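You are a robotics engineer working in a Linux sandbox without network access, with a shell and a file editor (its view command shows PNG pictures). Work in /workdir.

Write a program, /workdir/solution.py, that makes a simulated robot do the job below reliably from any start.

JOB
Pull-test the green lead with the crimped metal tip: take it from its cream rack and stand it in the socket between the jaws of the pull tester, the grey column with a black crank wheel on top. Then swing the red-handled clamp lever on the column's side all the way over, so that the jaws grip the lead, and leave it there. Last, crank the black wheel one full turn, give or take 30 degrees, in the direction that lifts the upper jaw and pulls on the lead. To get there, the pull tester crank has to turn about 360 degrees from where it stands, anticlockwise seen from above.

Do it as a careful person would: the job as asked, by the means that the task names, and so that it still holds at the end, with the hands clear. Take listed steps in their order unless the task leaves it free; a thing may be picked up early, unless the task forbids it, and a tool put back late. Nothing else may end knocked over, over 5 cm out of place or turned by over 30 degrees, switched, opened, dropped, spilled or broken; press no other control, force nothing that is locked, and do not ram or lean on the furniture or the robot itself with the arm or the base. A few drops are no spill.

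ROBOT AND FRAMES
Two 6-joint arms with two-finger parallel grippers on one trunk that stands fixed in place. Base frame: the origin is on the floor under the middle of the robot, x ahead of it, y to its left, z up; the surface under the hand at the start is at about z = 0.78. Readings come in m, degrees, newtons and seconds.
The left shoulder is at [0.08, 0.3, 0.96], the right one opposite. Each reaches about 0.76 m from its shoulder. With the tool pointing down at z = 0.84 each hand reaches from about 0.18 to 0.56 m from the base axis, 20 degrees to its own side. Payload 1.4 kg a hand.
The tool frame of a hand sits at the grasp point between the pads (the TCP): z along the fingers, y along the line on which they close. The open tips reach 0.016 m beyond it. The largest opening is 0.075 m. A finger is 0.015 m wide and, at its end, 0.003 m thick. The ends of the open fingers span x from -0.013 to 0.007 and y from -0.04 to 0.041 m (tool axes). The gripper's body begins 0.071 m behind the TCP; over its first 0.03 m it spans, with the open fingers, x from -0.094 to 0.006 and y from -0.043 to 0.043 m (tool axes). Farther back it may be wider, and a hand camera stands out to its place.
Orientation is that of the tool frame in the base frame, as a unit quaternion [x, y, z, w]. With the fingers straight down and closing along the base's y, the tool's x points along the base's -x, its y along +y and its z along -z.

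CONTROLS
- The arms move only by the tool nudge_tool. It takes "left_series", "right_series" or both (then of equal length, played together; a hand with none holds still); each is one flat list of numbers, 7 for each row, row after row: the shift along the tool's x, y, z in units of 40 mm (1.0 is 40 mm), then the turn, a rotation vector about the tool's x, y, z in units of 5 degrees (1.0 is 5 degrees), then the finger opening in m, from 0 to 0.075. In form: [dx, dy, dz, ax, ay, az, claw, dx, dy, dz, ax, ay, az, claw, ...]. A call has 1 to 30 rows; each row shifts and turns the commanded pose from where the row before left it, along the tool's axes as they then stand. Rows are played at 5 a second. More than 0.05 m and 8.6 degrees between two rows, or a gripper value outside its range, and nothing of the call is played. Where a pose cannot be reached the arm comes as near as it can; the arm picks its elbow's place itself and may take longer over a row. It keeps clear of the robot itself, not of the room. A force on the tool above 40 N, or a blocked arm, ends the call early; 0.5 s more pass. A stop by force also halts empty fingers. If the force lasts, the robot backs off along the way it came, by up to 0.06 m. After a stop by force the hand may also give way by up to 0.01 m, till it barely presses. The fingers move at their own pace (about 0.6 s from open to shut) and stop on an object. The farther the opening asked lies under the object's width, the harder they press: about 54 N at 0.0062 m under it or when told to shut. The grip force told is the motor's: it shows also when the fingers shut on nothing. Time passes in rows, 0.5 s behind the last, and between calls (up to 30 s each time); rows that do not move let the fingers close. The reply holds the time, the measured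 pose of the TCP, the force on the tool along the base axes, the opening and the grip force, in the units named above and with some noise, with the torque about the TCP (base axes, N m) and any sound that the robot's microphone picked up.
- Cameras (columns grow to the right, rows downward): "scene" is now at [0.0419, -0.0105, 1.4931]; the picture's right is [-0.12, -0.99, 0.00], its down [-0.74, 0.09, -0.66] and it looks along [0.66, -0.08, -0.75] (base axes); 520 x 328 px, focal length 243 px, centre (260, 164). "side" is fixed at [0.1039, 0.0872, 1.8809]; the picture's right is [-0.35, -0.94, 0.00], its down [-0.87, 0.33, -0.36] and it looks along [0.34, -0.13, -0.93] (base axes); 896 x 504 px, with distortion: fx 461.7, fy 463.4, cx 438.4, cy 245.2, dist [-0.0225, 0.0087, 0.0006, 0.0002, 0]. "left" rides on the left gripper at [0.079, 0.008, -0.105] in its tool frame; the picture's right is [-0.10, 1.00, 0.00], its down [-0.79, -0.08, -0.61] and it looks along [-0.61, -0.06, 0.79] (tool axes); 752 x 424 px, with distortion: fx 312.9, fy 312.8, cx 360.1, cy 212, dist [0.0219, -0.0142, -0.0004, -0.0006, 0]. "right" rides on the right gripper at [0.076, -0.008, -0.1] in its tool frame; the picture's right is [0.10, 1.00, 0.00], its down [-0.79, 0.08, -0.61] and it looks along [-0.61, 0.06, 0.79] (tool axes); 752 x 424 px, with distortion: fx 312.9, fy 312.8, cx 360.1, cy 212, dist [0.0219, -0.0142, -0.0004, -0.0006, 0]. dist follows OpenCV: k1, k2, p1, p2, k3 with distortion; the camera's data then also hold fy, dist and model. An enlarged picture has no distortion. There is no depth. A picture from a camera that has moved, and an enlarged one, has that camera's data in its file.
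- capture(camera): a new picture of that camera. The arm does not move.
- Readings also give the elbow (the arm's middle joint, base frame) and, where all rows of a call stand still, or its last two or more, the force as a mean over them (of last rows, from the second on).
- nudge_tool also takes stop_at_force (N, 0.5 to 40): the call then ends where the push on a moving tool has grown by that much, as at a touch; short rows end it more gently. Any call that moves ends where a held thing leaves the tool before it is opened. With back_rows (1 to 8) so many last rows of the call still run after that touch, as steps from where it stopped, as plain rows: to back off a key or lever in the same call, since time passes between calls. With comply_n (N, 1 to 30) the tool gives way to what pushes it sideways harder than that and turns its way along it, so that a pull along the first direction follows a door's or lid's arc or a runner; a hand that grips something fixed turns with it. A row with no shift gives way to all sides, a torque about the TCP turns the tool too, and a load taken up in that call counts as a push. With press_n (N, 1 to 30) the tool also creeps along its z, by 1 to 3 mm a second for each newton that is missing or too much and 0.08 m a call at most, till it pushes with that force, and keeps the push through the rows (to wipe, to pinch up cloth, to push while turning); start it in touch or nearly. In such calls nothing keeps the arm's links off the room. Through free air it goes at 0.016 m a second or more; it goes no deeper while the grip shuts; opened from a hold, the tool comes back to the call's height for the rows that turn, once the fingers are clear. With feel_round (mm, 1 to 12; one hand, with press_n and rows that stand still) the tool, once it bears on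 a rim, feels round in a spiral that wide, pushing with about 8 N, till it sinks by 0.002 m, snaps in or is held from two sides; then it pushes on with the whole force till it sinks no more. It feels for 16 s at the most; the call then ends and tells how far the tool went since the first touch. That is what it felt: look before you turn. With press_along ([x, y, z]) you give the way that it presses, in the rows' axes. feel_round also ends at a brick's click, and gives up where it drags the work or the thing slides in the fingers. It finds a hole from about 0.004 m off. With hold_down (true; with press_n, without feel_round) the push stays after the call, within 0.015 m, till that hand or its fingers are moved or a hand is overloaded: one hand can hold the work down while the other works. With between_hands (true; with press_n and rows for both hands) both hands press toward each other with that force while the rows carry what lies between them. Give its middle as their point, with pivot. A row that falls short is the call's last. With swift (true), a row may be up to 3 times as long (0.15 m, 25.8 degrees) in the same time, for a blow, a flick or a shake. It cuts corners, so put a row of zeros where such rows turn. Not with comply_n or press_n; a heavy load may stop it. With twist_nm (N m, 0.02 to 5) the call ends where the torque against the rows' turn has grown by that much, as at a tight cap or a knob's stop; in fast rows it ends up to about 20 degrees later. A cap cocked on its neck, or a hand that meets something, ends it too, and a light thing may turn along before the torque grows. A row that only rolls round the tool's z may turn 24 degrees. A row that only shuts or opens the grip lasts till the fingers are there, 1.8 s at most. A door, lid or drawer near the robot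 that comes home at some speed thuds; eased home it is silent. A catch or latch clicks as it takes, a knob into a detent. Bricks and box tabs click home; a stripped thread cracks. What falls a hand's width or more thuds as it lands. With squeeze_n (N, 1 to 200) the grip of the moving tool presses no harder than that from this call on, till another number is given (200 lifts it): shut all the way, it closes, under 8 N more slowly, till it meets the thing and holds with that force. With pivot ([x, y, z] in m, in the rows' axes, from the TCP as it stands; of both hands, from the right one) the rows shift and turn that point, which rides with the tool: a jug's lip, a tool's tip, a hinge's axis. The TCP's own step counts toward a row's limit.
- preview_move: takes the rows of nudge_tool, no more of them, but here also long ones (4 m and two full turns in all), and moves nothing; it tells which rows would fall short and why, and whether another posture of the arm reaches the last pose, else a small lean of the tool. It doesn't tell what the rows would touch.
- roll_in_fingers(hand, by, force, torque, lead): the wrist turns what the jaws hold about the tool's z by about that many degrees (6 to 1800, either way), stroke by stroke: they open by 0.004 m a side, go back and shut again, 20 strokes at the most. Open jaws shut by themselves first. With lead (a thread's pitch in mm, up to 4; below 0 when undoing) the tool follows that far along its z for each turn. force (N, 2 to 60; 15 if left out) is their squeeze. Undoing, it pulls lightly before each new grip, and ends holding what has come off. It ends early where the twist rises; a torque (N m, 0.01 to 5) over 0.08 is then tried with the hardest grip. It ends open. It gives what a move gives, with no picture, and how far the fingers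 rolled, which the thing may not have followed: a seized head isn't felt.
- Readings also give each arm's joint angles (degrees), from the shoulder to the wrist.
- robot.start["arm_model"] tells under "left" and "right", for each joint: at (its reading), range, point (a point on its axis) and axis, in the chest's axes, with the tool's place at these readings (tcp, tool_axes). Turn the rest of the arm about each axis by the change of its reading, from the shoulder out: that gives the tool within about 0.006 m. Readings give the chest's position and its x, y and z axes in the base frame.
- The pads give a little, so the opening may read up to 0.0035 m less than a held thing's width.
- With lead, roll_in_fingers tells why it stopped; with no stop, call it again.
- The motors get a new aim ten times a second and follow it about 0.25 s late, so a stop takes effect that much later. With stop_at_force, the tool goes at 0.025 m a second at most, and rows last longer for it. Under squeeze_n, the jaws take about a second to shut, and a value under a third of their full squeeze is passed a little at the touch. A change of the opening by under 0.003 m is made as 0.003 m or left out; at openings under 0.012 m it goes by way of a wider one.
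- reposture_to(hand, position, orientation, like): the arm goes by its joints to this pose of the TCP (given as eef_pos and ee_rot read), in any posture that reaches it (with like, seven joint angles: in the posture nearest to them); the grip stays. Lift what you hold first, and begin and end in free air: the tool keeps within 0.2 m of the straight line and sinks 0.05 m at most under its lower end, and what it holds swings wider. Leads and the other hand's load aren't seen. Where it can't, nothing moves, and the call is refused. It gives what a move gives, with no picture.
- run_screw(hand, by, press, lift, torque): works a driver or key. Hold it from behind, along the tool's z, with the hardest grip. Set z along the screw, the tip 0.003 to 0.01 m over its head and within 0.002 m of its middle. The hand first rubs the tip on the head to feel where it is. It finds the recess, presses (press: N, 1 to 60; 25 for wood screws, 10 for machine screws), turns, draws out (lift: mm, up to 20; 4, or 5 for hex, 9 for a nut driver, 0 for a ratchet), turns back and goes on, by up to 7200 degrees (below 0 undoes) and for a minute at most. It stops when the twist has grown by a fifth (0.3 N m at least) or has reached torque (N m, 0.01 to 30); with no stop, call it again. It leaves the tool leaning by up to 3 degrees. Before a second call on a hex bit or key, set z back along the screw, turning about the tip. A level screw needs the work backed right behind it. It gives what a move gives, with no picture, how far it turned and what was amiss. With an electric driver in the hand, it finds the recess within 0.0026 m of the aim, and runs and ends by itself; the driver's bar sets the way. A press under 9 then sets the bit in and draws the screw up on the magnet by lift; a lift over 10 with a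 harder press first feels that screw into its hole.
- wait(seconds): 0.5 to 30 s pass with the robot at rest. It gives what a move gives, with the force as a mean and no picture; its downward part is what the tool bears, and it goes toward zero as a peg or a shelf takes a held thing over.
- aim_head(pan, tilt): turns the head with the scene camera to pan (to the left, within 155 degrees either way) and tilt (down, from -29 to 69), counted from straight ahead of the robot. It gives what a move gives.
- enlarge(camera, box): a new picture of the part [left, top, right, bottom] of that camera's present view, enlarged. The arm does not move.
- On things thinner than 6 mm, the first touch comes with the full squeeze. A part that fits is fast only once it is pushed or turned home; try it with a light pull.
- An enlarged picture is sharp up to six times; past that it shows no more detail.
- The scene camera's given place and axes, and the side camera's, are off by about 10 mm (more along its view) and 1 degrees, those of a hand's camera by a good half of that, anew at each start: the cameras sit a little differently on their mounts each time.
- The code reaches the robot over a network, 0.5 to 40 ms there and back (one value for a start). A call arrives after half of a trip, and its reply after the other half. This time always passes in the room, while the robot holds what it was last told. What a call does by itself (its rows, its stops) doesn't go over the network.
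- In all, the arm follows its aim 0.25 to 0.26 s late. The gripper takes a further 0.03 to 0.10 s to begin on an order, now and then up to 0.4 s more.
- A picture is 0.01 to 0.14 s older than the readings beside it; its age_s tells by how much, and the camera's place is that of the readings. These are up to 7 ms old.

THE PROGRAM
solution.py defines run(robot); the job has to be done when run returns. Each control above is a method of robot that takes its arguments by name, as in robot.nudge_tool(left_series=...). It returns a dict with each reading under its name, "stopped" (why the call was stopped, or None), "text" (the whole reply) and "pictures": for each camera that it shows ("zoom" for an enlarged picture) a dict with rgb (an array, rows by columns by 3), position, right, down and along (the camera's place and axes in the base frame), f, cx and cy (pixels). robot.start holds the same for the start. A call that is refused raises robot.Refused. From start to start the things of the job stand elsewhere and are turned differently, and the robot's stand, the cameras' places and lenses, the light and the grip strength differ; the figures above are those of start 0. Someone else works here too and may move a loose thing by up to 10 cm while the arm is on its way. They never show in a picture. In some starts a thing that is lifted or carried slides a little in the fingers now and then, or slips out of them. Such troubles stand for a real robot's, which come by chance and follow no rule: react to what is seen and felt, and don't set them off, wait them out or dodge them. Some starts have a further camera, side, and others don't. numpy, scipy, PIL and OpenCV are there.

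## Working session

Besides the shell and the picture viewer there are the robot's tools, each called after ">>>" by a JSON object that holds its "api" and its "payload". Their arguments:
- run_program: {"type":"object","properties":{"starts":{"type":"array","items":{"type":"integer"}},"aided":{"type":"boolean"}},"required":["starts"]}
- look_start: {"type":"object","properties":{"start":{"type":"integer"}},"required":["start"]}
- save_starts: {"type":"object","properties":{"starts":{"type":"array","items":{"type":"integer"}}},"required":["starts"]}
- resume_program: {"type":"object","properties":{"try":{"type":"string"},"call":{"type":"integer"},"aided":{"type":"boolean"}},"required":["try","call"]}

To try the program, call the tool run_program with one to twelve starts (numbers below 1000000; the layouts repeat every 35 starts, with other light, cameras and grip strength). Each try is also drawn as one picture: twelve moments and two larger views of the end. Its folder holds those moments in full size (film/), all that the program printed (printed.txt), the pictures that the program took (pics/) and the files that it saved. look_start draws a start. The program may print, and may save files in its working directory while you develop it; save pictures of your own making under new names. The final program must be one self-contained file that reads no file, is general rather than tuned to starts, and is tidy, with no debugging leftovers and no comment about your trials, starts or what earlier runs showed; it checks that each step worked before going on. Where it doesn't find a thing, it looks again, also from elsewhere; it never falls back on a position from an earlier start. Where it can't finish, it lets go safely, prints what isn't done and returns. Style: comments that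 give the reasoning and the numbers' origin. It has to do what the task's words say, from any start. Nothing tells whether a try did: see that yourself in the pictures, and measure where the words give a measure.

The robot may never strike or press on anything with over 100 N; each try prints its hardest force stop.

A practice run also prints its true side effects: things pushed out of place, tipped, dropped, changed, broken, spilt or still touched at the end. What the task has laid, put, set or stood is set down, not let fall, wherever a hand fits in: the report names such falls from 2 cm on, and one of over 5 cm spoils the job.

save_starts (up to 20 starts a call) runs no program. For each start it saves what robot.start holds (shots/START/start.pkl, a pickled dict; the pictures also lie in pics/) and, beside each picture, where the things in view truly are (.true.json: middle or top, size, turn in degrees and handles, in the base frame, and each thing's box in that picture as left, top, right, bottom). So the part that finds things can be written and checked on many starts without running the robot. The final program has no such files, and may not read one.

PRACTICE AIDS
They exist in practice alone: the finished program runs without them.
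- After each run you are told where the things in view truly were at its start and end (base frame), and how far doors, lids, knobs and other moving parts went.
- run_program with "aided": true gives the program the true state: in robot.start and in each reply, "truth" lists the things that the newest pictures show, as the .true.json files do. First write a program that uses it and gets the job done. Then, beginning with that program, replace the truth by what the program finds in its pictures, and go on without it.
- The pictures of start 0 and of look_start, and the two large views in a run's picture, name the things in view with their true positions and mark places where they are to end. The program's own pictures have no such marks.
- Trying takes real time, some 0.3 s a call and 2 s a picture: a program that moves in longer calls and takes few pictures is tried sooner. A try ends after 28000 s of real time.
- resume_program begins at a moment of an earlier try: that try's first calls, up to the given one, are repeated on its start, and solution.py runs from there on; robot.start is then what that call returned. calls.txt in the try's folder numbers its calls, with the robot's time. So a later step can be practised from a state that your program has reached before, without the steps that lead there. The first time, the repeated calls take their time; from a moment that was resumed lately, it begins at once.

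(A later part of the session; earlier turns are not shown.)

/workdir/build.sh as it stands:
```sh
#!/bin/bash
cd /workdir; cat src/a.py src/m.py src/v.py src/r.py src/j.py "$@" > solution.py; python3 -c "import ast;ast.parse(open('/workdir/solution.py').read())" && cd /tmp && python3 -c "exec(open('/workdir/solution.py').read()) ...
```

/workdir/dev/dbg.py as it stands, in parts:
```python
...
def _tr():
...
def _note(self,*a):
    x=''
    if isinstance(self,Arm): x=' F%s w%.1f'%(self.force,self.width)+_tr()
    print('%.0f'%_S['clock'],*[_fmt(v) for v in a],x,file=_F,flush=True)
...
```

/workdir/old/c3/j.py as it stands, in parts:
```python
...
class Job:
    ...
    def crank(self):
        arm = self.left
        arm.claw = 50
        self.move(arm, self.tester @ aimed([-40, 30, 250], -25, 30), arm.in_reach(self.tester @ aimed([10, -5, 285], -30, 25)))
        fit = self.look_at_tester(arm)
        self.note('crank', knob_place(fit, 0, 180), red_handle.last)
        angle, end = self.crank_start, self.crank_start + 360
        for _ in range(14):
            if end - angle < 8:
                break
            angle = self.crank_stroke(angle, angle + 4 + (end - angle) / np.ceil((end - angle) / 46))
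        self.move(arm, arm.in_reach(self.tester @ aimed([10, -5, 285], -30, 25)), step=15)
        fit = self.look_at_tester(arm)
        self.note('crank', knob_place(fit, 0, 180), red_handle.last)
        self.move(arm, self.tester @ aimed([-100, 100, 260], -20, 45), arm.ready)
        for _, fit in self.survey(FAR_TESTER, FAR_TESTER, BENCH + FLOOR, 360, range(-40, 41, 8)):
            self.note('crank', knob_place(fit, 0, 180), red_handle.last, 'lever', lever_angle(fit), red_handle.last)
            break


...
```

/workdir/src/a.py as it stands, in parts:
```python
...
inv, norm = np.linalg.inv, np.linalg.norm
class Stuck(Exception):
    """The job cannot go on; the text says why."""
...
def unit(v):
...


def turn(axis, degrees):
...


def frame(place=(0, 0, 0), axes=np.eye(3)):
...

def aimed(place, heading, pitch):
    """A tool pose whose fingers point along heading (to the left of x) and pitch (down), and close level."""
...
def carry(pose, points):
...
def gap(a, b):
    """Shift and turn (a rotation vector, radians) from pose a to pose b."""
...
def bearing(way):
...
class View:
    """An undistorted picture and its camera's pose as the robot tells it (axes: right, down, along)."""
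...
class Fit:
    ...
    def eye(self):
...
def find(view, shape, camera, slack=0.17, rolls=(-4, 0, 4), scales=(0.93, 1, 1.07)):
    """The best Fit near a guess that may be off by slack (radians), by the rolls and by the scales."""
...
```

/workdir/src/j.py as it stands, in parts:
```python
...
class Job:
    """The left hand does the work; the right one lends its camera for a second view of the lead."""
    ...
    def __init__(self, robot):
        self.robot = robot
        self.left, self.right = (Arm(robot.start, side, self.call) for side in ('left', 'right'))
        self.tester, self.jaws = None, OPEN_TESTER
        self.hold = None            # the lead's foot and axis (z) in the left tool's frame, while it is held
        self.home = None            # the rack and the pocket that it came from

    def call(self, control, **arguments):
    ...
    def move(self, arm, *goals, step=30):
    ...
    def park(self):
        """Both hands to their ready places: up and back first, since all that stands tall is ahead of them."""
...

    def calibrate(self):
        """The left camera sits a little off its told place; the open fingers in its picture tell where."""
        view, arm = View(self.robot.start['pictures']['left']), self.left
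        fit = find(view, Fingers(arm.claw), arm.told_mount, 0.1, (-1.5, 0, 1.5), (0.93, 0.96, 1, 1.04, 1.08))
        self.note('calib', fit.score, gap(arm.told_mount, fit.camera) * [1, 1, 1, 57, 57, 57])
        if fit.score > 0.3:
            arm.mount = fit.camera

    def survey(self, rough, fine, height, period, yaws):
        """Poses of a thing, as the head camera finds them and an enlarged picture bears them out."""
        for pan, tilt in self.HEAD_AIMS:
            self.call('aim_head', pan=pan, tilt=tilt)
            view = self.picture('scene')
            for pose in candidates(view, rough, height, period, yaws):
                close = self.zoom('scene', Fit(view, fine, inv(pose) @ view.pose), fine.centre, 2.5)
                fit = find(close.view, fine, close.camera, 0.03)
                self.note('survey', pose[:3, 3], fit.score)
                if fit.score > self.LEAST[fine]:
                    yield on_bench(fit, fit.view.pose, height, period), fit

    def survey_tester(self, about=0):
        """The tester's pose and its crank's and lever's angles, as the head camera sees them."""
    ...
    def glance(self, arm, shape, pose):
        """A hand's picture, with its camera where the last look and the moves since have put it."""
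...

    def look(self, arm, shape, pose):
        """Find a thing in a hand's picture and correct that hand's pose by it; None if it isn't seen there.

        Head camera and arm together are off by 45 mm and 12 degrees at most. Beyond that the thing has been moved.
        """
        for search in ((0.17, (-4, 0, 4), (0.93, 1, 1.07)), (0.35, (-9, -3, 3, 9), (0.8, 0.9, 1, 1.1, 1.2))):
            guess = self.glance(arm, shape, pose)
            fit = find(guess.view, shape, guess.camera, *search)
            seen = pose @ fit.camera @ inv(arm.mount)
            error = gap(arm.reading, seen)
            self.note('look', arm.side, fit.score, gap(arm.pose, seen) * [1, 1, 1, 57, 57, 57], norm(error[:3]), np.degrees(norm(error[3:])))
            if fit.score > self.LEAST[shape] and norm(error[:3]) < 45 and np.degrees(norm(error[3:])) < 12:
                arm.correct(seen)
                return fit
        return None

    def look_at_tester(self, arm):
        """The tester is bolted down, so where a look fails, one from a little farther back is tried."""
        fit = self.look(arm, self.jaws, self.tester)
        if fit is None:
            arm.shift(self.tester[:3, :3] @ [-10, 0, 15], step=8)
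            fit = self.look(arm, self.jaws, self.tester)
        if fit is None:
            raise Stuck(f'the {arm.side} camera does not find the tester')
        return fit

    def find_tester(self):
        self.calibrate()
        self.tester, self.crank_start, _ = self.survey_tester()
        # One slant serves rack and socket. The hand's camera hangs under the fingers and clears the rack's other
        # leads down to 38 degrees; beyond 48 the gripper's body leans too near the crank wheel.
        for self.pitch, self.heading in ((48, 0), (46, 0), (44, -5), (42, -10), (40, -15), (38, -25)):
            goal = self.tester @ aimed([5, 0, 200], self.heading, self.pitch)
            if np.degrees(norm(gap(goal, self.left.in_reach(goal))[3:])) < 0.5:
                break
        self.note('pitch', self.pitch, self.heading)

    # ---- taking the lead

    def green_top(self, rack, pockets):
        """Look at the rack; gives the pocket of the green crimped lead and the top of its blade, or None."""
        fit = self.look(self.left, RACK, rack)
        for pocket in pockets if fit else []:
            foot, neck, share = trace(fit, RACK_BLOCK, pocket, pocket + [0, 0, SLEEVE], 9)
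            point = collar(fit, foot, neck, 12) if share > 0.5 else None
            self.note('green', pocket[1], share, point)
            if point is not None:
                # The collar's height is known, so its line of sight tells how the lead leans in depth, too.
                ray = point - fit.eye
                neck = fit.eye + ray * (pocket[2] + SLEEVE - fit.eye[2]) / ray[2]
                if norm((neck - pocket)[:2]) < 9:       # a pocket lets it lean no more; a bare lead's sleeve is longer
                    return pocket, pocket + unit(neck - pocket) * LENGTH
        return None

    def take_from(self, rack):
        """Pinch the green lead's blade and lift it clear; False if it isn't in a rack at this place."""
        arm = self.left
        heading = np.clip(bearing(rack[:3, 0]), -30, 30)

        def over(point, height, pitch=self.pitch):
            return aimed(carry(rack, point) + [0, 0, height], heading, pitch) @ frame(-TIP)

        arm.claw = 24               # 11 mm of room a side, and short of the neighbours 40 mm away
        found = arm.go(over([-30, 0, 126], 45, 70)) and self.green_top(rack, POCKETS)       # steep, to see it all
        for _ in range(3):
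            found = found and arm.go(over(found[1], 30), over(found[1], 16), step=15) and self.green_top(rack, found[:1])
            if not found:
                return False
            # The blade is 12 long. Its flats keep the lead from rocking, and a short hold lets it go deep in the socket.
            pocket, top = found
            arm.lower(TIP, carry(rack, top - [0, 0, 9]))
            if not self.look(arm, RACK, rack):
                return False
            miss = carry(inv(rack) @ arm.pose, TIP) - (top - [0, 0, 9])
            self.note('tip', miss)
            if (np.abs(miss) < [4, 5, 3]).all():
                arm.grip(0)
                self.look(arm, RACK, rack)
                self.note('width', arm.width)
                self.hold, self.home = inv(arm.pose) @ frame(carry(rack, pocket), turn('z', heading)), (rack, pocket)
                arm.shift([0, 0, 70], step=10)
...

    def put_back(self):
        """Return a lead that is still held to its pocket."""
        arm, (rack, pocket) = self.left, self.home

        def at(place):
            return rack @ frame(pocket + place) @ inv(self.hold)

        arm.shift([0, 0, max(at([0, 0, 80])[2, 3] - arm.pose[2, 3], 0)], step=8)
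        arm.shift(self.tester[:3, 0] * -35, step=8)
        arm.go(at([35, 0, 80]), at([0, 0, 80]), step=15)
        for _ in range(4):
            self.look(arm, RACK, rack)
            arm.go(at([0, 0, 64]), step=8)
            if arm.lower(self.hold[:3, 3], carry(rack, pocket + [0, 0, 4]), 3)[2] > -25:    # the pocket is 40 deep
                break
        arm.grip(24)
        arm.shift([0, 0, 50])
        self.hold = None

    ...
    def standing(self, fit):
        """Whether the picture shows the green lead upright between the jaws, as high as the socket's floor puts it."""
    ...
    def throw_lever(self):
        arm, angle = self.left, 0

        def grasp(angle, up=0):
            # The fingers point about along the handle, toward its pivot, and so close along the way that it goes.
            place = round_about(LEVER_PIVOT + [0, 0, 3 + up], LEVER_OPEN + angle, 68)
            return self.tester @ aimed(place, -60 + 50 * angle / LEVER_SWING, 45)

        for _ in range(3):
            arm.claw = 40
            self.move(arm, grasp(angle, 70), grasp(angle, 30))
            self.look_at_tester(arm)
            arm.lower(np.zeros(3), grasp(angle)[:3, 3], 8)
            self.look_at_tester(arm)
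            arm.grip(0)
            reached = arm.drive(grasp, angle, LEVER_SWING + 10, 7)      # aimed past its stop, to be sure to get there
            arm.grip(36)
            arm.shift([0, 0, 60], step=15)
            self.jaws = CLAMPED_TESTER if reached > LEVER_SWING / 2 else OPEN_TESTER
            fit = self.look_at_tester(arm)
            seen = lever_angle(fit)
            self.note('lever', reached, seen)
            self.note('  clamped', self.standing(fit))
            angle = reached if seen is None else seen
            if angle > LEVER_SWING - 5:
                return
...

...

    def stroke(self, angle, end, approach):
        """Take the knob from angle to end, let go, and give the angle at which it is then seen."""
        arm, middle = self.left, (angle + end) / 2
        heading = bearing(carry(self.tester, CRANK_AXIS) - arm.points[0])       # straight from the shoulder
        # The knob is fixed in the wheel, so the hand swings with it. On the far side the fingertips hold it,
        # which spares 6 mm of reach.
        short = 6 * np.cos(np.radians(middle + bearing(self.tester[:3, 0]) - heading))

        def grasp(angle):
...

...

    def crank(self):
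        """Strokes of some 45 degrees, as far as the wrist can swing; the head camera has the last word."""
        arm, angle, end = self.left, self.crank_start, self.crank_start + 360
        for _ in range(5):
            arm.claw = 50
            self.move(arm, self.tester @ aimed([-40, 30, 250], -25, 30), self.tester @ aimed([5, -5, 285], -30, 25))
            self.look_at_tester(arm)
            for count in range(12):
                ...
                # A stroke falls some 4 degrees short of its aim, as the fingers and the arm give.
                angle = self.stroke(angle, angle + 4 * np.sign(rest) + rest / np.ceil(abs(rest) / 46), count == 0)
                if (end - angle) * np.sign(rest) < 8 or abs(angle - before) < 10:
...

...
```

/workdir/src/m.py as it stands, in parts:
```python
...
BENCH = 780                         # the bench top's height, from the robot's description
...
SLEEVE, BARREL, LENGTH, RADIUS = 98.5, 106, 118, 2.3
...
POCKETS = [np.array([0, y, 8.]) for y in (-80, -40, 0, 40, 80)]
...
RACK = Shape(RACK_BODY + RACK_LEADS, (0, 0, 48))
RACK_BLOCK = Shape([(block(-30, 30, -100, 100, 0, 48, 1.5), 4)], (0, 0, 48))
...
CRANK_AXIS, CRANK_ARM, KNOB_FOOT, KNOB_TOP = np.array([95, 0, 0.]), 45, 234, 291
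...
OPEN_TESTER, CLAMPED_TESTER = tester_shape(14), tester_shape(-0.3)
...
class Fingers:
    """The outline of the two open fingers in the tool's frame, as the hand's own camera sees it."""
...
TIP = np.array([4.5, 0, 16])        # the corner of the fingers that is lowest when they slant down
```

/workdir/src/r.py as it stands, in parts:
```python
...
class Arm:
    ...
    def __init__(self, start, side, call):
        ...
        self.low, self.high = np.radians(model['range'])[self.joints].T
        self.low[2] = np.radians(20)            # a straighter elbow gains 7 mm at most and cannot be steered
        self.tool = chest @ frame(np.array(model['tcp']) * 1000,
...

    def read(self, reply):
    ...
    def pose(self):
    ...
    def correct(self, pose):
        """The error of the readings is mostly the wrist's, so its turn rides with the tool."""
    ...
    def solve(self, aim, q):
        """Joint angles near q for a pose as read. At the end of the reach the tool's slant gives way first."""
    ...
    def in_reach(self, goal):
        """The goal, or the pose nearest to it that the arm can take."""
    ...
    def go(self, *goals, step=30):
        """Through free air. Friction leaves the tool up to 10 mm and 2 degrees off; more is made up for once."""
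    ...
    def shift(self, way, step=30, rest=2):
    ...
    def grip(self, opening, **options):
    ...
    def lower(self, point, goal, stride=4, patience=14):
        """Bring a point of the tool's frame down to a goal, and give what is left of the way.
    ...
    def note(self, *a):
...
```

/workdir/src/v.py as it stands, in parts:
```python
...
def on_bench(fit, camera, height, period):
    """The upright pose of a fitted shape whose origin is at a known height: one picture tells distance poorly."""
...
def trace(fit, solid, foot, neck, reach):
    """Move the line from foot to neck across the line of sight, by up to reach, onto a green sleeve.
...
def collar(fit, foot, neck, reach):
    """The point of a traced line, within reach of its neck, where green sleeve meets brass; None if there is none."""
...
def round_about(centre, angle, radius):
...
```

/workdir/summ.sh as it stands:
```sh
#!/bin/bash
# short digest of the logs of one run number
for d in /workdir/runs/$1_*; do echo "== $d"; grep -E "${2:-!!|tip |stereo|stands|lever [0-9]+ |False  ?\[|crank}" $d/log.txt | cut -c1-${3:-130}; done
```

```bash
cd /workdir; ./summ.sh 020 '!!|tip |MISSED|stands|lever |go .* False|crank|knob|stereo' 120; grep -A40 "lever " runs/020_start19/log.txt | tail -32 | cut -c1-150; grep -h " look " runs/020_*/log.txt | awk '{print $(NF-1),$NF}' | sort -n | tail -3
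```

```text
== /workdir/runs/020_start19
2 head: crank (-90.00 45.00) lever -1.00 
43 tip [-0.1  0.8  0.5] 
59 stereo [-45.4   4.5  72.5] [-46.3   4.7 171. ] moved [-0.1  1.7 -0.1] [-0.1  0.8 -0.1] True 
71 stereo [-1.8  2.2 55.8] [ -1.    4.4 154.3] moved [-0.5  0.3 -0.1] [ 0.1 -0.2 -0.1] True 
80 stereo [-1.4  1.6 35.7] [  0.4   3.5 134.2] moved [-0.6  0.   0.1] [-0.2 -0.   0.1] True 
95 stands [-0.1 -0.4  0. ] [-0.1 -0.5 98.5] 1.00 [-0.1 -0.5 99.3] 
123 !!  heard: click 
134 !! stopped in row 4 (left hand): the arm was blocked (hand on something o  
140 lever 72 70.00 
140 stands [-0.2 -0.4  0. ] [-1.  -2.  98.5] 0.95 None 
172 !!  left hand out of reach, approached as far as the arm can: row 1 (row 1: the arm is stretched; short by 0.0 m and
172 knob -52.00 None  F[ 1.  -0.6  0.2] w50.4 L70.0 C37.8
175 go left False [ 722.7   13.5 1076.9] [-4.4  1.4 26.3 -1.1 -2.1 -0.2]  F[-9.1  2.7 -0.8] w50.4 L70.0 C37.9
== /workdir/runs/020_start24
2 head: crank (-90.00 45.00) lever 0.00 
26 tip [ 0.5 -0.3  0.8] 
42 stereo [-49.3   5.7  65.8] [-48.7   5.7 164.3] moved [-0.4 -0.7  0.1] [-0.6 -0.2  0.1] True 
55 stereo [-2.4  1.  53.9] [ -1.2   3.2 152.4] moved [-0.9  0.2  0.1] [ 0.  -0.   0.1] True 
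67 stereo [-0.9  0.4 35.3] [  0.1   2.6 133.8] moved [ 0.1 -0.1 -0. ] [-0.2  0.  -0. ] True 
81 stands [-0.  -0.6  0. ] [ 0.5  5.8 98.5] 0.95 [ 0.5  5.9 99.6] 
111 !!  heard: click 
129 lever 74 70.00 
129 stands [-1. -2.  0.] [-0.6 -1.2 98.5] 1.00 None 
157 knob -49.00 (-49.00 48.00)  F[-3.4  1.8 -1.9] w50.3 L70.0 C34.3
179 knob -8.00 (-7.00 46.00)  F[-5.3  1.3 -1.8] w50.3 L70.0 C76.8
198 knob 32.00 (34.00 49.00)  F[-2.8  1.5 -2.1] w50.0 L70.0 C120.7
220 knob 77.00 (82.00 45.00)  F[-1.9  1.  -1. ] w50.0 L70.0 C166.4
240 knob 116.00 (117.00 46.00)  F[-0.9  0.   0. ] w50.3 L70.0 C203.0
260 knob 149.00 (153.00 48.00)  F[-1.8  2.1 -2.2] w49.6 L70.0 C237.8
285 knob 189.00 (188.00 46.00)  F[-0.9  1.7 -1.5] w50.0 L70.0 C273.7
304 knob 232.00 (223.00 46.00)  F[-1.3  1.2 -0.7] w50.3 L70.0 C312.6
327 knob 247.00 (251.00 46.00)  F[-2.1  1.4 -1.6] w50.3 L70.0 C330.7
347 knob 270.00 (260.00 45.00)  F[-2.4  0.5 -0.4] w50.0 L70.0 C346.0
353 head: crank (256.00 45.00) lever 69.00 
== /workdir/runs/020_start78
1 head: crank (-91.00 45.00) lever 0.00 
27 tip [1.8 0.9 0.2] 
42 stereo [-45.5   3.7  71.4] [-46.4   4.4 169.9] moved [-0.2  0.6  0. ] [-0.4  1.  -0. ] True 
55 stereo [-1.5  0.8 54. ] [ -0.8   3.1 152.5] moved [-0.5  0.   0.1] [-0.1  0.   0.1] True 
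66 stereo [-0.6  0.6 35.8] [ -0.2   3.  134.3] moved [-0.1  0.   0.1] [-0.1  0.   0.1] True 
79 stands [0.  0.6 0. ] [-0.  -0.5 98.5] 1.00 [-0.  -0.6 98.9] 
113 !!  heard: click 
137 lever 68 70.00 
137 stands [-1.  -2.3  0. ] [-0.6 -1.2 98.5] 1.00 None 
161 knob -45.00 (-44.00 41.00)  F[-2.8  1.4 -0.7] w50.4 L70.0 C41.1
183 knob 11.00 (12.00 47.00)  F[-3.3  0.5 -1.4] w50.3 L70.0 C99.6
204 knob 56.00 (53.00 47.00)  F[-1.6  1.2 -0.5] w49.8 L70.0 C142.6
223 knob 96.00 (92.00 43.00)  F[ 0.  -0.9  0. ] w49.6 L70.0 C182.9
244 knob 132.00 (130.00 44.00)  F[ 0.7 -0.1  0.1] w49.8 L70.0 C221.9
265 knob 157.00 (158.00 46.00)  F[1.  0.2 0.7] w50.3 L70.0 C248.2
286 knob 192.00 (192.00 45.00)  F[ 0.7 -1.  -0.1] w50.4 L70.0 C282.9
303 knob 232.00 (231.00 44.00)  F[-1.3  0.8 -0.7] w50.2 L70.0 C322.5
321 knob 277.00 (280.00 44.00)  F[ 3.2 -2.3  0.5] w50.2 L70.0 C365.3
328 head: crank (274.00 45.00) lever 70.00 
42    lower [-0.1  0.7 -2.7] 2.17  F[ 0.4 -0.3  2.5] w24.0 L0.0 C-0.0
43    lower [ 0.8 -0.5  0.5] 0  F[-1.4  1.5  1.2] w24.0 L0.0 C-0.0
43 look left 0.50 [-0.   0.2  0.6 -0.  -0.  -0. ] 28.18 3.06 
43 tip [-0.1  0.8  0.5] 
46 look left 0.46 [-0.1 -0.3 -0.2  0.  -0.  -0. ] 27.98 3.06 
46 width 1.30 
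52 go left True [525.3  45.9 994. ] [-0.7  0.6  3.6 -0.4 -0.5  0.4]  F[-0.7 -0.1 -0.2] w1.3 L0.0 C-0.0
52     true lead [531.  26. 933.] 1 
52 look left 0.33 [-9.9  0.5  0.6 -0.8  0.3 -0. ] 28.96 3.15 
55 go left True [550.3  46.5 992. ] [-2.6 -0.6  4.6 -0.5 -0.5  0.4]  F[-5.7  3.1 -2.6] w1.3 L0.0 C-0.0
59 go right True [ 487.4 -110.9 1010. ] [-2.8 -3.1  0.9 -0.3  0.4 -0.7]  F[-5.2 -2.2 -1.7] w75.0 L0.0 C-0.0
--
140 lever 72 70.00 
140 stands [-0.2 -0.4  0. ] [-1.  -2.  98.5] 0.95 None 
140   clamped False 
144 go left True [ 608.9   37.1 1085. ] [-2.1 -1.5  9.  -2.5 -1.   0.2]  F[-5.5  2.2 -3.8] w49.5 L70.0 C-0.0
144 look left 0.25 [ 1.6 -1.5 -4.9 -0.4  0.2 -1.5] 32.60 3.29 
148 go left True [ 696.5    2.2 1076.4] [-1.4  1.8 12.  -2.5 -0.5  0.1]  F[-12.3   5.6  -2.6] w49.5 L70.0 C-0.0
149 stroke -90.00 -41.00 [-0.2  1.9 -1.2  6.3  8.1 -2. ] 
152 drive -89.00 0  F[-10.5   4.8  -0.9] w17.6 L70.0 C0.0
154 drive -83.00 1.77  F[-7.8  4.5 -0.6] w17.6 L70.0 C7.7
155 drive -75.00 2.56  F[ 6.  -4.4  3.9] w17.6 L70.0 C13.0
156 drive -69.00 4.18  F[ 0.2 -2.4  2. ] w17.4 L70.0 C18.7
158 drive -63.00 5.59  F[-0.9 -2.6  1. ] w17.4 L70.0 C23.2
160 drive -55.00 6.36  F[-1.4 -5.2  0.1] w17.4 L70.0 C27.7
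161 drive -48.00 7.34  F[-4.4 -4.6  0.3] w17.6 L70.0 C34.9
162 drive -45.00 8.83  F[-8.4 -5.1  1.7] w17.6 L70.0 C36.8
164 drive -43.00 9.31  F[-10.7  -4.6   0.2] w17.6 L70.0 C36.9
172 !!  left hand out of reach, approached as far as the arm can: row 1 (row 1: the arm is stretched; short by 0.0 m and 4.0 degrees) 
172 knob -52.00 None  F[ 1.  -0.6  0.2] w50.4 L70.0 C37.8
175 go left False [ 722.7   13.5 1076.9] [-4.4  1.4 26.3 -1.1 -2.1 -0.2]  F[-9.1  2.7 -0.8] w50.4 L70.0 C37.9
181 go left True [398.7 302.9 985.3] [ 1.4  0.3 -0.5  0.6  0.6 -0.1]  F[-1.2  0.1 -0.5] w50.4 L70.0 C37.8
43.09 4.45
43.42 3.34
43.65 4.43
```

```bash
cd /workdir; cat > dev/exp3.py <<'E'
def run(robot):
    job=Job(robot); arm=job.left
    m=robot.start['arm_model']['left']; print(np.array(m['range']).T, np.array(m['point'])*1000, m['tcp'])
    arm.go(arm.ready); arm.go(aimed([450,150,1150],-25,20))
    arm.low[2]=0
    sh=arm.points[0]
    for hd,pitch,way in ((-22.7,15,(670,-280,115)),(-22.7,0,(670,-280,115)),(-45,15,(670,-280,115))):
      for d in range(700,765,6):
        goal=aimed(np.array([80,300,960])+unit(np.array(way,float))*d,hd,pitch)
        q=arm.solve(goal,arm.q)
        row=gap(np.eye(4),inv(arm.aim)@goal)
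        r=robot.preview_move(left_series=[*row[:3]/40,*np.degrees(row[3:])/5,0.05])
        print(hd,pitch,d,np.degrees(q),r['text'][-90:].replace('\n',' '))
        if q[2]<0.05: break
E
./build.sh dev/dbg.py dev/exp3.py
```

```text
(no output)
```

>>> {"api": "run_program", "payload": {"starts": [19], "aided": true}}

```text
start 19: the program ran to its end; ended at 6 s after 35 calls; force stops 0; side effects: puller clamp was not taken as far as it goes; picture: runs/021_start19/film.png
truly, at the start (base frame, m): crimped lead middle [0.43, -0.005, 0.847], turned -180.0 degrees; pull tester lead socket top [0.61, 0.02, 0.8], turned -90.0 degrees; pull tester clamp lever middle [0.641, 0.106, 0.91], turned to 0.0 degrees (shut 0.0, open 70.0); pull tester crank middle [0.705, 0.015, 1.032], turned to -0.0 degrees (shut 0.0, open 360.0); parts bin middle [0.43, -0.33, 0.802], turned -90.0 degrees; bare lead middle [0.43, 0.42, 0.847], turned 0.0 degrees; terminal reel middle [0.43, 0.22, 0.791], turned -1.0 degrees; crimped lead middle [0.43, -0.125, 0.847], turned 180.0 degrees; crimping machine start button middle [0.571, 0.349, 0.843], slid to -0.0 (shut 0.0, open 0.004); bare lead middle [0.43, 0.5, 0.847], turned 0.0 degrees; crimping machine power switch middle [0.568, 0.407, 0.84], turned to -0.0 degrees (shut 0.0, open 90.0); pull tester zero button middle [0.571, -0.195, 0.843], slid to -0.0 (shut 0.0, open 0.004); lead rack middle [0.43, 0.5, 0.804], turned -90.0 degrees; crimped lead middle [0.43, -0.085, 0.847], turned 180.0 degrees; sleeved lead middle [0.43, -0.52, 0.847], turned 0.0 degrees; pull tester power switch middle [0.568, -0.137, 0.84], turned to -0.0 degrees (shut 0.0, open 90.0)
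truly, at the end (base frame, m): crimped lead middle [0.43, -0.005, 0.847], turned -180.0 degrees; pull tester lead socket top [0.61, 0.02, 0.8], turned -90.0 degrees; pull tester clamp lever middle [0.641, 0.106, 0.91], turned to 0.0 degrees (shut 0.0, open 70.0); pull tester crank middle [0.705, 0.015, 1.032], turned to -0.0 degrees (shut 0.0, open 360.0); parts bin middle [0.43, -0.33, 0.802], turned -90.0 degrees; crimped lead middle [0.43, -0.125, 0.847], turned 180.0 degrees; pull tester zero button middle [0.571, -0.195, 0.843], slid to -0.0 (shut 0.0, open 0.004); crimped lead middle [0.43, -0.085, 0.847], turned 180.0 degrees; sleeved lead middle [0.43, -0.52, 0.847], turned 0.0 degrees; pull tester power switch middle [0.568, -0.137, 0.84], turned to -0.0 degrees (shut 0.0, open 90.0); crimped lead middle [0.43, -0.045, 0.847], turned 180.0 degrees; lead rack middle [0.43, -0.045, 0.804], turned 90.0 degrees; sleeved lead middle [0.43, -0.56, 0.847], turned 0.0 degrees; pull tester upper jaw middle [0.611, 0.042, 0.907], slid to 0.0 (shut 0.0, open 0.018); pull tester lead nut middle [0.657, 0.02, 0.961], slid to -0.0 (shut 0.0, open 0.04); sleeved lead middle [0.43, -0.6, 0.847], turned 0.0 degrees
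truly, parts that move: pull tester clamp lever turns from 0 (shut) to 70 (open) degrees: 0 at the start, 0 to 0 on the way, 0 at the end; pull tester crank turns from 0 (shut) to 360 (open) degrees: -0 at the start, -0 to -0 on the way, -0 at the end; crimping machine start button slides from 0 (shut) to 4 (open) mm: -0 at the start, -0 to -0 on the way, -0 at the end; crimping machine power switch turns from 0 (shut) to 90 (open) degrees: -0 at the start, -0 to -0 on the way, -0 at the end; pull tester zero button slides from 0 (shut) to 4 (open) mm: -0 at the start, -0 to -0 on the way, -0 at the end; pull tester power switch turns from 0 (shut) to 90 (open) degrees: -0 at the start, -0 to -0 on the way, -0 at the end; pull tester upper jaw slides from 0 (shut) to 18 (open) mm: 0 at the start, 0 to 0 on the way, 0 at the end; pull tester lead nut slides from 0 (shut) to 40 (open) mm: -0 at the start, -0 to -0 on the way, -0 at the end
 no clear posture reaches the last pose from here)
-22.7 0 700 [ 21.9  48.7  59.8 -18.5  89.2   0. ] every row is in reach
-22.7 0 706 [ 21.9  50.5  56.4 -16.8  89.2   0. ] every row is in reach
-22.7 0 712 [ 21.9  52.4  52.6 -15.   89.2   0. ] every row is in reach
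-22.7 0 718 [ 21.9  54.6  48.4 -13.   89.2   0. ] every row is in reach
-22.7 0 724 [ 21.9  57.   43.7 -10.7  89.2   0. ] every row is in reach
-22.7 0 730 [21.9 59.9 38.1 -7.9 89.2  0. ] every row is in reach
-22.7 0 736 [21.9 63.6 30.7 -4.3 89.2  0. ] every row is in reach
-22.7 0 742 [21.9 72.  13.8  4.1 89.2  0. ] every row is in reach
-22.7 0 748 [22.  73.4 13.8 -0.5 89.3  0. ] tched; short by 0.007 m and 0.0 degrees; no clear posture reaches the last pose from here)
-22.7 0 754 [22.  75.2 13.8 -6.  89.4  0. ] tched; short by 0.016 m and 1.0 degrees; no clear posture reaches the last pose from here)
-22.7 0 760 [ 22.   77.5  13.8 -13.3  89.6   0. ] tched; short by 0.024 m and 1.0 degrees; no clear posture reaches the last pose from here)
-45 15 700 [16.5 67.1 13.8 21.5 63.8 -6.4] om here; it does with the tool turned by [-11.0, -19.0, 21.0] degrees about the base axes)
-45 15 706 [16.7 67.9 13.8 18.9 64.6 -5.7] om here; it does with the tool turned by [-11.0, -19.0, 21.0] degrees about the base axes)
-45 15 712 [16.9 68.6 13.8 16.1 65.5 -5.1] om here; it does with the tool turned by [-11.0, -19.0, 21.0] degrees about the base axes)
-45 15 718 [17.1 69.4 13.8 13.3 66.4 -4.5] tched; short by 0.039 m and 2.0 degrees; no clear posture reaches the last pose from here)
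-45 15 724 [17.3 70.3 13.8 10.3 67.5 -3.9] tched; short by 0.046 m and 3.0 degrees; no clear posture reaches the last pose from here)
-45 15 730 [17.6 71.2 13.8  7.2 68.8 -3.3] tched; short by 0.052 m and 3.0 degrees; no clear posture reaches the last pose from here)
-45 15 736 [18.  72.2 13.8  3.8 70.3 -2.9] tched; short by 0.059 m and 4.0 degrees; no clear posture reaches the last pose from here)
-45 15 742 [18.4 73.3 13.8  0.2 72.1 -2.5] tched; short by 0.066 m and 4.0 degrees; no clear posture reaches the last pose from here)
-45 15 748 [18.8 74.5 13.8 -3.8 74.3 -2.3] tched; short by 0.073 m and 4.0 degrees; no clear posture reaches the last pose from here)
-45 15 754 [19.5 75.9 13.8 -8.2 77.1 -2.4] tched; short by 0.081 m and 5.0 degrees; no clear posture reaches the last pose from here)
-45 15 760 [ 20.3  77.6  13.8 -13.5  80.6  -2.9] tched; short by 0.088 m and 5.0 degrees; no clear posture reaches the last pose from here)
```

```bash
cd /workdir; cat runs/021_start19/printed.txt | cut -c1-170
```

```text
[[-148.  -88.    0.    2.  -88.    2. -118.]
 [ 173.  118.    0.  175.   88.  178.  118.]] [[ 60.  300.  -40.9]
 [ 80.  300.1   0. ]
 [ 80.  300.1   0. ]
 [198.6 300.7 235.9]
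 [440.9 302.1 166. ]
 [480.9 302.3  92.2]
 [441.7 302.3  56.7]] [0.3986, 0.3029, -0.0746]
-22.7 15 700 [21.9 63.1 18.7 23.3 89.2 -0.2] every row is in reach
-22.7 15 706 [21.9 66.1 13.8 23.4 89.2 -0.2] rom here; it does with the tool turned by [-12.0, -28.0, 0.0] degrees about the base axes)
-22.7 15 712 [21.9 66.9 13.8 20.8 89.3 -0.2] rom here; it does with the tool turned by [-12.0, -28.0, 0.0] degrees about the base axes)
-22.7 15 718 [21.9 67.8 13.8 18.  89.3 -0.1] rom here; it does with the tool turned by [-12.0, -28.0, 0.0] degrees about the base axes)
-22.7 15 724 [21.9 68.7 13.8 15.  89.3 -0.1] rom here; it does with the tool turned by [-12.0, -28.0, 0.0] degrees about the base axes)
-22.7 15 730 [22.  69.6 13.8 11.8 89.4 -0.1] rom here; it does with the tool turned by [-12.0, -28.0, 0.0] degrees about the base axes)
-22.7 15 736 [22.  70.7 13.8  8.3 89.4 -0.1] tched; short by 0.044 m and 1.0 degrees; no clear posture reaches the last pose from here)
-22.7 15 742 [22.  71.9 13.8  4.4 89.5 -0.1] tched; short by 0.051 m and 1.0 degrees; no clear posture reaches the last pose from here)
-22.7 15 748 [22.  73.3 13.8  0.  89.5 -0.1] tched; short by 0.059 m and 1.0 degrees; no clear posture reaches the last pose from here)
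-22.7 15 754 [22.  74.9 13.8 -5.2 89.6 -0.1] tched; short by 0.067 m and 1.0 degrees; no clear posture reaches the last pose from here)
-22.7 15 760 [ 22.1  77.   13.8 -11.7  89.7  -0.1] tched; short by 0.075 m and 1.0 degrees; no clear posture reaches the last pose from here)
-22.7 0 700 [ 21.9  48.7  59.8 -18.5  89.2   0. ] every row is in reach
-22.7 0 706 [ 21.9  50.5  56.4 -16.8  89.2   0. ] every row is in reach
-22.7 0 712 [ 21.9  52.4  52.6 -15.   89.2   0. ] every row is in reach
-22.7 0 718 [ 21.9  54.6  48.4 -13.   89.2   0. ] every row is in reach
-22.7 0 724 [ 21.9  57.   43.7 -10.7  89.2   0. ] every row is in reach
-22.7 0 730 [21.9 59.9 38.1 -7.9 89.2  0. ] every row is in reach
-22.7 0 736 [21.9 63.6 30.7 -4.3 89.2  0. ] every row is in reach
-22.7 0 742 [21.9 72.  13.8  4.1 89.2  0. ] every row is in reach
-22.7 0 748 [22.  73.4 13.8 -0.5 89.3  0. ] tched; short by 0.007 m and 0.0 degrees; no clear posture reaches the last pose from here)
-22.7 0 754 [22.  75.2 13.8 -6.  89.4  0. ] tched; short by 0.016 m and 1.0 degrees; no clear posture reaches the last pose from here)
-22.7 0 760 [ 22.   77.5  13.8 -13.3  89.6   0. ] tched; short by 0.024 m and 1.0 degrees; no clear posture reaches the last pose from here)
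-45 15 700 [16.5 67.1 13.8 21.5 63.8 -6.4] om here; it does with the tool turned by [-11.0, -19.0, 21.0] degrees about the base axes)
-45 15 706 [16.7 67.9 13.8 18.9 64.6 -5.7] om here; it does with the tool turned by [-11.0, -19.0, 21.0] degrees about the base axes)
-45 15 712 [16.9 68.6 13.8 16.1 65.5 -5.1] om here; it does with the tool turned by [-11.0, -19.0, 21.0] degrees about the base axes)
-45 15 718 [17.1 69.4 13.8 13.3 66.4 -4.5] tched; short by 0.039 m and 2.0 degrees; no clear posture reaches the last pose from here)
-45 15 724 [17.3 70.3 13.8 10.3 67.5 -3.9] tched; short by 0.046 m and 3.0 degrees; no clear posture reaches the last pose from here)
-45 15 730 [17.6 71.2 13.8  7.2 68.8 -3.3] tched; short by 0.052 m and 3.0 degrees; no clear posture reaches the last pose from here)
-45 15 736 [18.  72.2 13.8  3.8 70.3 -2.9] tched; short by 0.059 m and 4.0 degrees; no clear posture reaches the last pose from here)
-45 15 742 [18.4 73.3 13.8  0.2 72.1 -2.5] tched; short by 0.066 m and 4.0 degrees; no clear posture reaches the last pose from here)
-45 15 748 [18.8 74.5 13.8 -3.8 74.3 -2.3] tched; short by 0.073 m and 4.0 degrees; no clear posture reaches the last pose from here)
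-45 15 754 [19.5 75.9 13.8 -8.2 77.1 -2.4] tched; short by 0.081 m and 5.0 degrees; no clear posture reaches the last pose from here)
-45 15 760 [ 20.3  77.6  13.8 -13.5  80.6  -2.9] tched; short by 0.088 m and 5.0 degrees; no clear posture reaches the last pose from here)
```

```bash
cd /workdir; python3 - <<'E'
s=open('src/r.py').read()
s=s.replace("self.low[2] = np.radians(20)            # a straighter elbow gains 7 mm at most and cannot be steered",
            "self.low[2] = np.radians(33)            # the elbow is straight at 14: the rest gains 7 mm and steers badly")
open('src/r.py','w').write(s)
s=open('src/j.py').read()
def rep(a,b):
    global s
    assert s.count(a)==1,(s.count(a),a)
    s=s.replace(a,b)
def between(a,b,new):
    global s
    i=s.index(a); j=s.index(b,i); s=s[:i]+new+s[j:]
between("    def calibrate(self):","    def survey(self",'''    def calibrate(self, arm):
        """A hand's camera sits a little off its told place; the open fingers in its picture tell where."""
        view = View(self.robot.start['pictures'][arm.side])
        fit = find(view, Fingers(arm.claw), arm.told_mount, 0.1, (-1.5, 0, 1.5), (0.93, 0.96, 1, 1.04, 1.08))
        self.note('calib', fit.score, gap(arm.told_mount, fit.camera) * [1, 1, 1, 57, 57, 57])
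        if fit.score > 0.3:
            arm.mount = fit.camera

''')
between("    def look(self, arm, shape, pose):","    # ---- taking the lead",'''    def look(self, arm, shape, pose):
        """Find a thing near a pose in a hand's picture, and in a second one farther round it; None if it isn't seen."""
        for search in ((0.17, (-4, 0, 4), (0.93, 1, 1.07)), (0.35, (-9, -3, 3, 9), (0.8, 0.9, 1, 1.1, 1.2))):
            guess = self.glance(arm, shape, pose)
            fit = find(guess.view, shape, guess.camera, *search)
            self.note('look', arm.side, fit.score, gap(arm.pose, pose @ fit.camera @ inv(arm.mount)) * [1, 1, 1, 57, 57, 57])
            if fit.score > self.LEAST[shape]:
                return fit
        return None

    def look_at_tester(self, arm):
        """Correct a hand's pose by the tester. That is bolted down, so a failed look is tried from farther back."""
        for _ in range(3):
            fit = self.look(arm, self.jaws, self.tester)
            if fit:
                arm.correct(self.tester @ fit.camera @ inv(arm.mount))
                return fit
            arm.shift(self.tester[:3, :3] @ [-8, 0, 12], step=8)
        raise Stuck(f'the {arm.side} camera does not find the tester')

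    def look_at_rack(self):
        """The rack is loose, so it is put where it is seen; its level corrects the left hand's height and slant."""
        arm = self.left
        fit = self.look(arm, RACK, self.rack)
        if fit:
            self.rack = on_bench(fit, arm.pose @ arm.mount, BENCH, 180)
            fit.camera = frame(axes=turn('z', 180)) @ fit.camera if (self.rack @ fit.camera)[:3, 0] @ (arm.pose @ arm.mount)[:3, 0] < 0 else fit.camera
            arm.correct(self.rack @ fit.camera @ inv(arm.mount))
        return fit

    def find_tester(self):
        arm = self.left
        self.calibrate(arm)
        self.calibrate(self.right)
        self.tester, self.crank_start, _ = self.survey_tester()
        # Head camera and arm disagree by up to 45 mm, so the hand first looks from where nothing is that near.
        arm.claw = 24
        self.move(arm, arm.ready, self.tester @ aimed([-110, 20, 230], -10, 55))
        self.look_at_tester(arm)
        # One slant serves rack and socket: the steepest that is in reach, since the hand's camera hangs under the
        # fingers and has to clear the rack's other leads. Beyond 48 the gripper's body nears the crank wheel.
        for self.pitch, self.heading in ((48, 0), (46, 0), (44, -5), (42, -10), (40, -15), (38, -25), (35, -30)):
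            goal = self.tester @ aimed([0, 0, 185], self.heading, self.pitch)
            if np.degrees(norm(gap(goal, arm.in_reach(goal))[3:])) < 0.5:
                break
        self.note('pitch', self.pitch, self.heading)

''')
rep("""            self.rack = on_bench(fit, arm.pose @ arm.mount, BENCH, 180)
            fit.camera = frame(axes=turn('z', 180)) @ fit.camera if (self.rack @ fit.camera)[:3, 0] @ (arm.pose @ arm.mount)[:3, 0] < 0 else fit.camera
""","""            self.rack = on_bench(fit, arm.pose @ arm.mount, BENCH, 360)
""")
between("    def green_top(self","    def put_back(",'''    def green_top(self, fit):
        """The pocket of the green crimped lead and the top of its blade, in the rack's frame; None if not there."""
        for pocket in POCKETS:
            foot, neck, share = trace(fit, RACK_BLOCK, pocket, pocket + [0, 0, SLEEVE], 9)
            point = collar(fit, foot, neck, 12) if share > 0.5 else None
            self.note('green', pocket[1], share, point) if share > 0.2 else 0
            if point is not None:
                # The collar's height is known, so its line of sight tells how the lead leans in depth, too.
                ray = point - fit.eye
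                neck = fit.eye + ray * (pocket[2] + SLEEVE - fit.eye[2]) / ray[2]
                if norm((neck - pocket)[:2]) < 9:       # a pocket lets it lean no more; a bare lead's sleeve is longer
                    return pocket, pocket + unit(neck - pocket) * LENGTH
        return None

    def take_from_rack(self):
        """Pinch the green lead's blade and lift it clear; False if the rack isn't here or doesn't hold it."""
        arm = self.left

        def over(point, pitch=self.pitch):
            return aimed(carry(self.rack, point), np.clip(bearing(self.rack[:3, 0]), -30, 30), pitch) @ frame(-TIP)

        def off():
            return carry(inv(self.rack) @ arm.pose, TIP) - top

        arm.claw = 24               # 11 mm of room a side, and short of the neighbours 40 mm away
        goals = [over([-30, 0, 170], 70)]       # steep, to have the whole rack in view
        for _ in range(6):
            fit = arm.go(*goals, step=20) and self.look_at_rack()
            found = fit and self.green_top(fit)
            if not found:
                return False
            self.pocket, top = found
            if (np.abs(off()) < [9, 9, 25]).all():
                # The flats of the blade keep the lead from rocking; a short hold lets it go deep in the socket.
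                arm.lower(TIP, carry(self.rack, top - [0, 0, 9]))
                if self.look_at_rack() and (np.abs(off() + [0, 0, 9]) < [4, 5, 3]).all():
                    self.note('tip', off())
                    arm.grip(0)
                    self.look_at_rack()
                    upright = turn('z', bearing(arm.pose[:3, 2]))
                    self.hold = inv(arm.pose) @ frame(carry(self.rack, self.pocket), upright)
                    arm.shift([0, 0, 70], step=10)
                    arm.shift(self.rack[:3, 0] * 35 + [0, 0, 10])       # out of the row, before any move along it
                    return True
                arm.shift([0, 0, 30])
            goals = [over(top + [0, 0, 30]), over(top + [0, 0, 16])]
        return False

    def take(self):
        for _ in range(2):
            self.park()
            for self.rack, _ in self.survey(RACK_BLOCK, RACK, BENCH, 180, range(-90, 90, 9)):
                if self.take_from_rack():
                    return
                self.park()
        raise Stuck('the green crimped lead is not found')

''')
rep("""        arm, (rack, pocket) = self.left, self.home

        def at(place):
            return rack @ frame(pocket + place) @ inv(self.hold)
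""","""        arm = self.left

        def at(place):
            return self.rack @ frame(self.pocket + place) @ inv(self.hold)
""")
rep("            self.look(arm, RACK, rack)\n            arm.go(at([0, 0, 64]), step=8)","            self.look_at_rack()\n            arm.go(at([0, 0, 64]), step=8)")
rep("carry(rack, pocket + [0, 0, 4]), 3)[2] > -25:    # the pocket is 40 deep","carry(self.rack, self.pocket + [0, 0, 4]), 3)[2] > -25:  # it is 40 deep")
rep("        self.home = None            # the rack and the pocket that it came from\n","")
rep("        self.tester, self.jaws = None, OPEN_TESTER\n","        self.tester = self.rack = self.pocket = None\n        self.jaws = OPEN_TESTER\n")
rep('''    def stroke(self, angle, end, approach):
        """Take the knob from angle to end, let go, and give the angle at which it is then seen."""
        arm, middle = self.left, (angle + end) / 2
        heading = bearing(carry(self.tester, CRANK_AXIS) - arm.points[0])       # straight from the shoulder
''','''    def stroke(self, arm, heading, angle, end, approach):
        """Take the knob from angle to end, let go, and give the angle at which it is then seen."""
        middle = (angle + end) / 2
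''')
rep("short = 6 * np.cos","short = 8 * np.cos"); rep("which spares 6 mm of reach","which spares 8 mm of reach")
rep("""        arm, angle, end = self.left, self.crank_start, self.crank_start + 360
        for _ in range(5):
            arm.claw = 50
            self.move(arm, self.tester @ aimed([-40, 30, 250], -25, 30), self.tester @ aimed([5, -5, 285], -30, 25))
""","""        angle, end = self.crank_start, self.crank_start + 360
        hub = carry(self.tester, CRANK_AXIS + [0, 0, KNOB_TOP])
        arm = min(self.left, self.right, key=lambda arm: norm(hub - arm.points[0]))
        heading = bearing(hub - arm.points[0])      # straight from the shoulder, as the knob is near the reach's end
        if arm is self.right:
            self.park()
        for _ in range(5):
            arm.claw = 50
            self.move(arm, aimed(round_about(hub - [0, 0, 40], heading, -140), heading, 32),
                      aimed(round_about(hub - [0, 0, 10], heading, -105), heading, 28))
""")
rep("angle = self.stroke(angle, angle + 4 * np.sign(rest) + rest / np.ceil(abs(rest) / 46), count == 0)",
    "aim = angle + 4 * np.sign(rest) + rest / np.ceil(abs(rest) / 46)\n                angle = self.stroke(arm, heading, angle, aim, approach=count == 0)")
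rep("            self.note('  clamped', self.standing(fit))\n","            self.note('  clamped', trace(fit, self.jaws, np.zeros(3), np.array([0, 0, SLEEVE]), 10))\n")
open('src/j.py','w').write(s)
s=open('dev/dbg.py').read()
s=s.replace("x=' F%s w%.1f'%(self.force,self.width)+_tr()","x=' F%s w%.1f e%.0f'%(self.force,self.width,np.degrees(self.q[2]))+_tr()")
open('dev/dbg.py','w').write(s)
E
./build.sh dev/dbg.py
```

```text
(no output)
```

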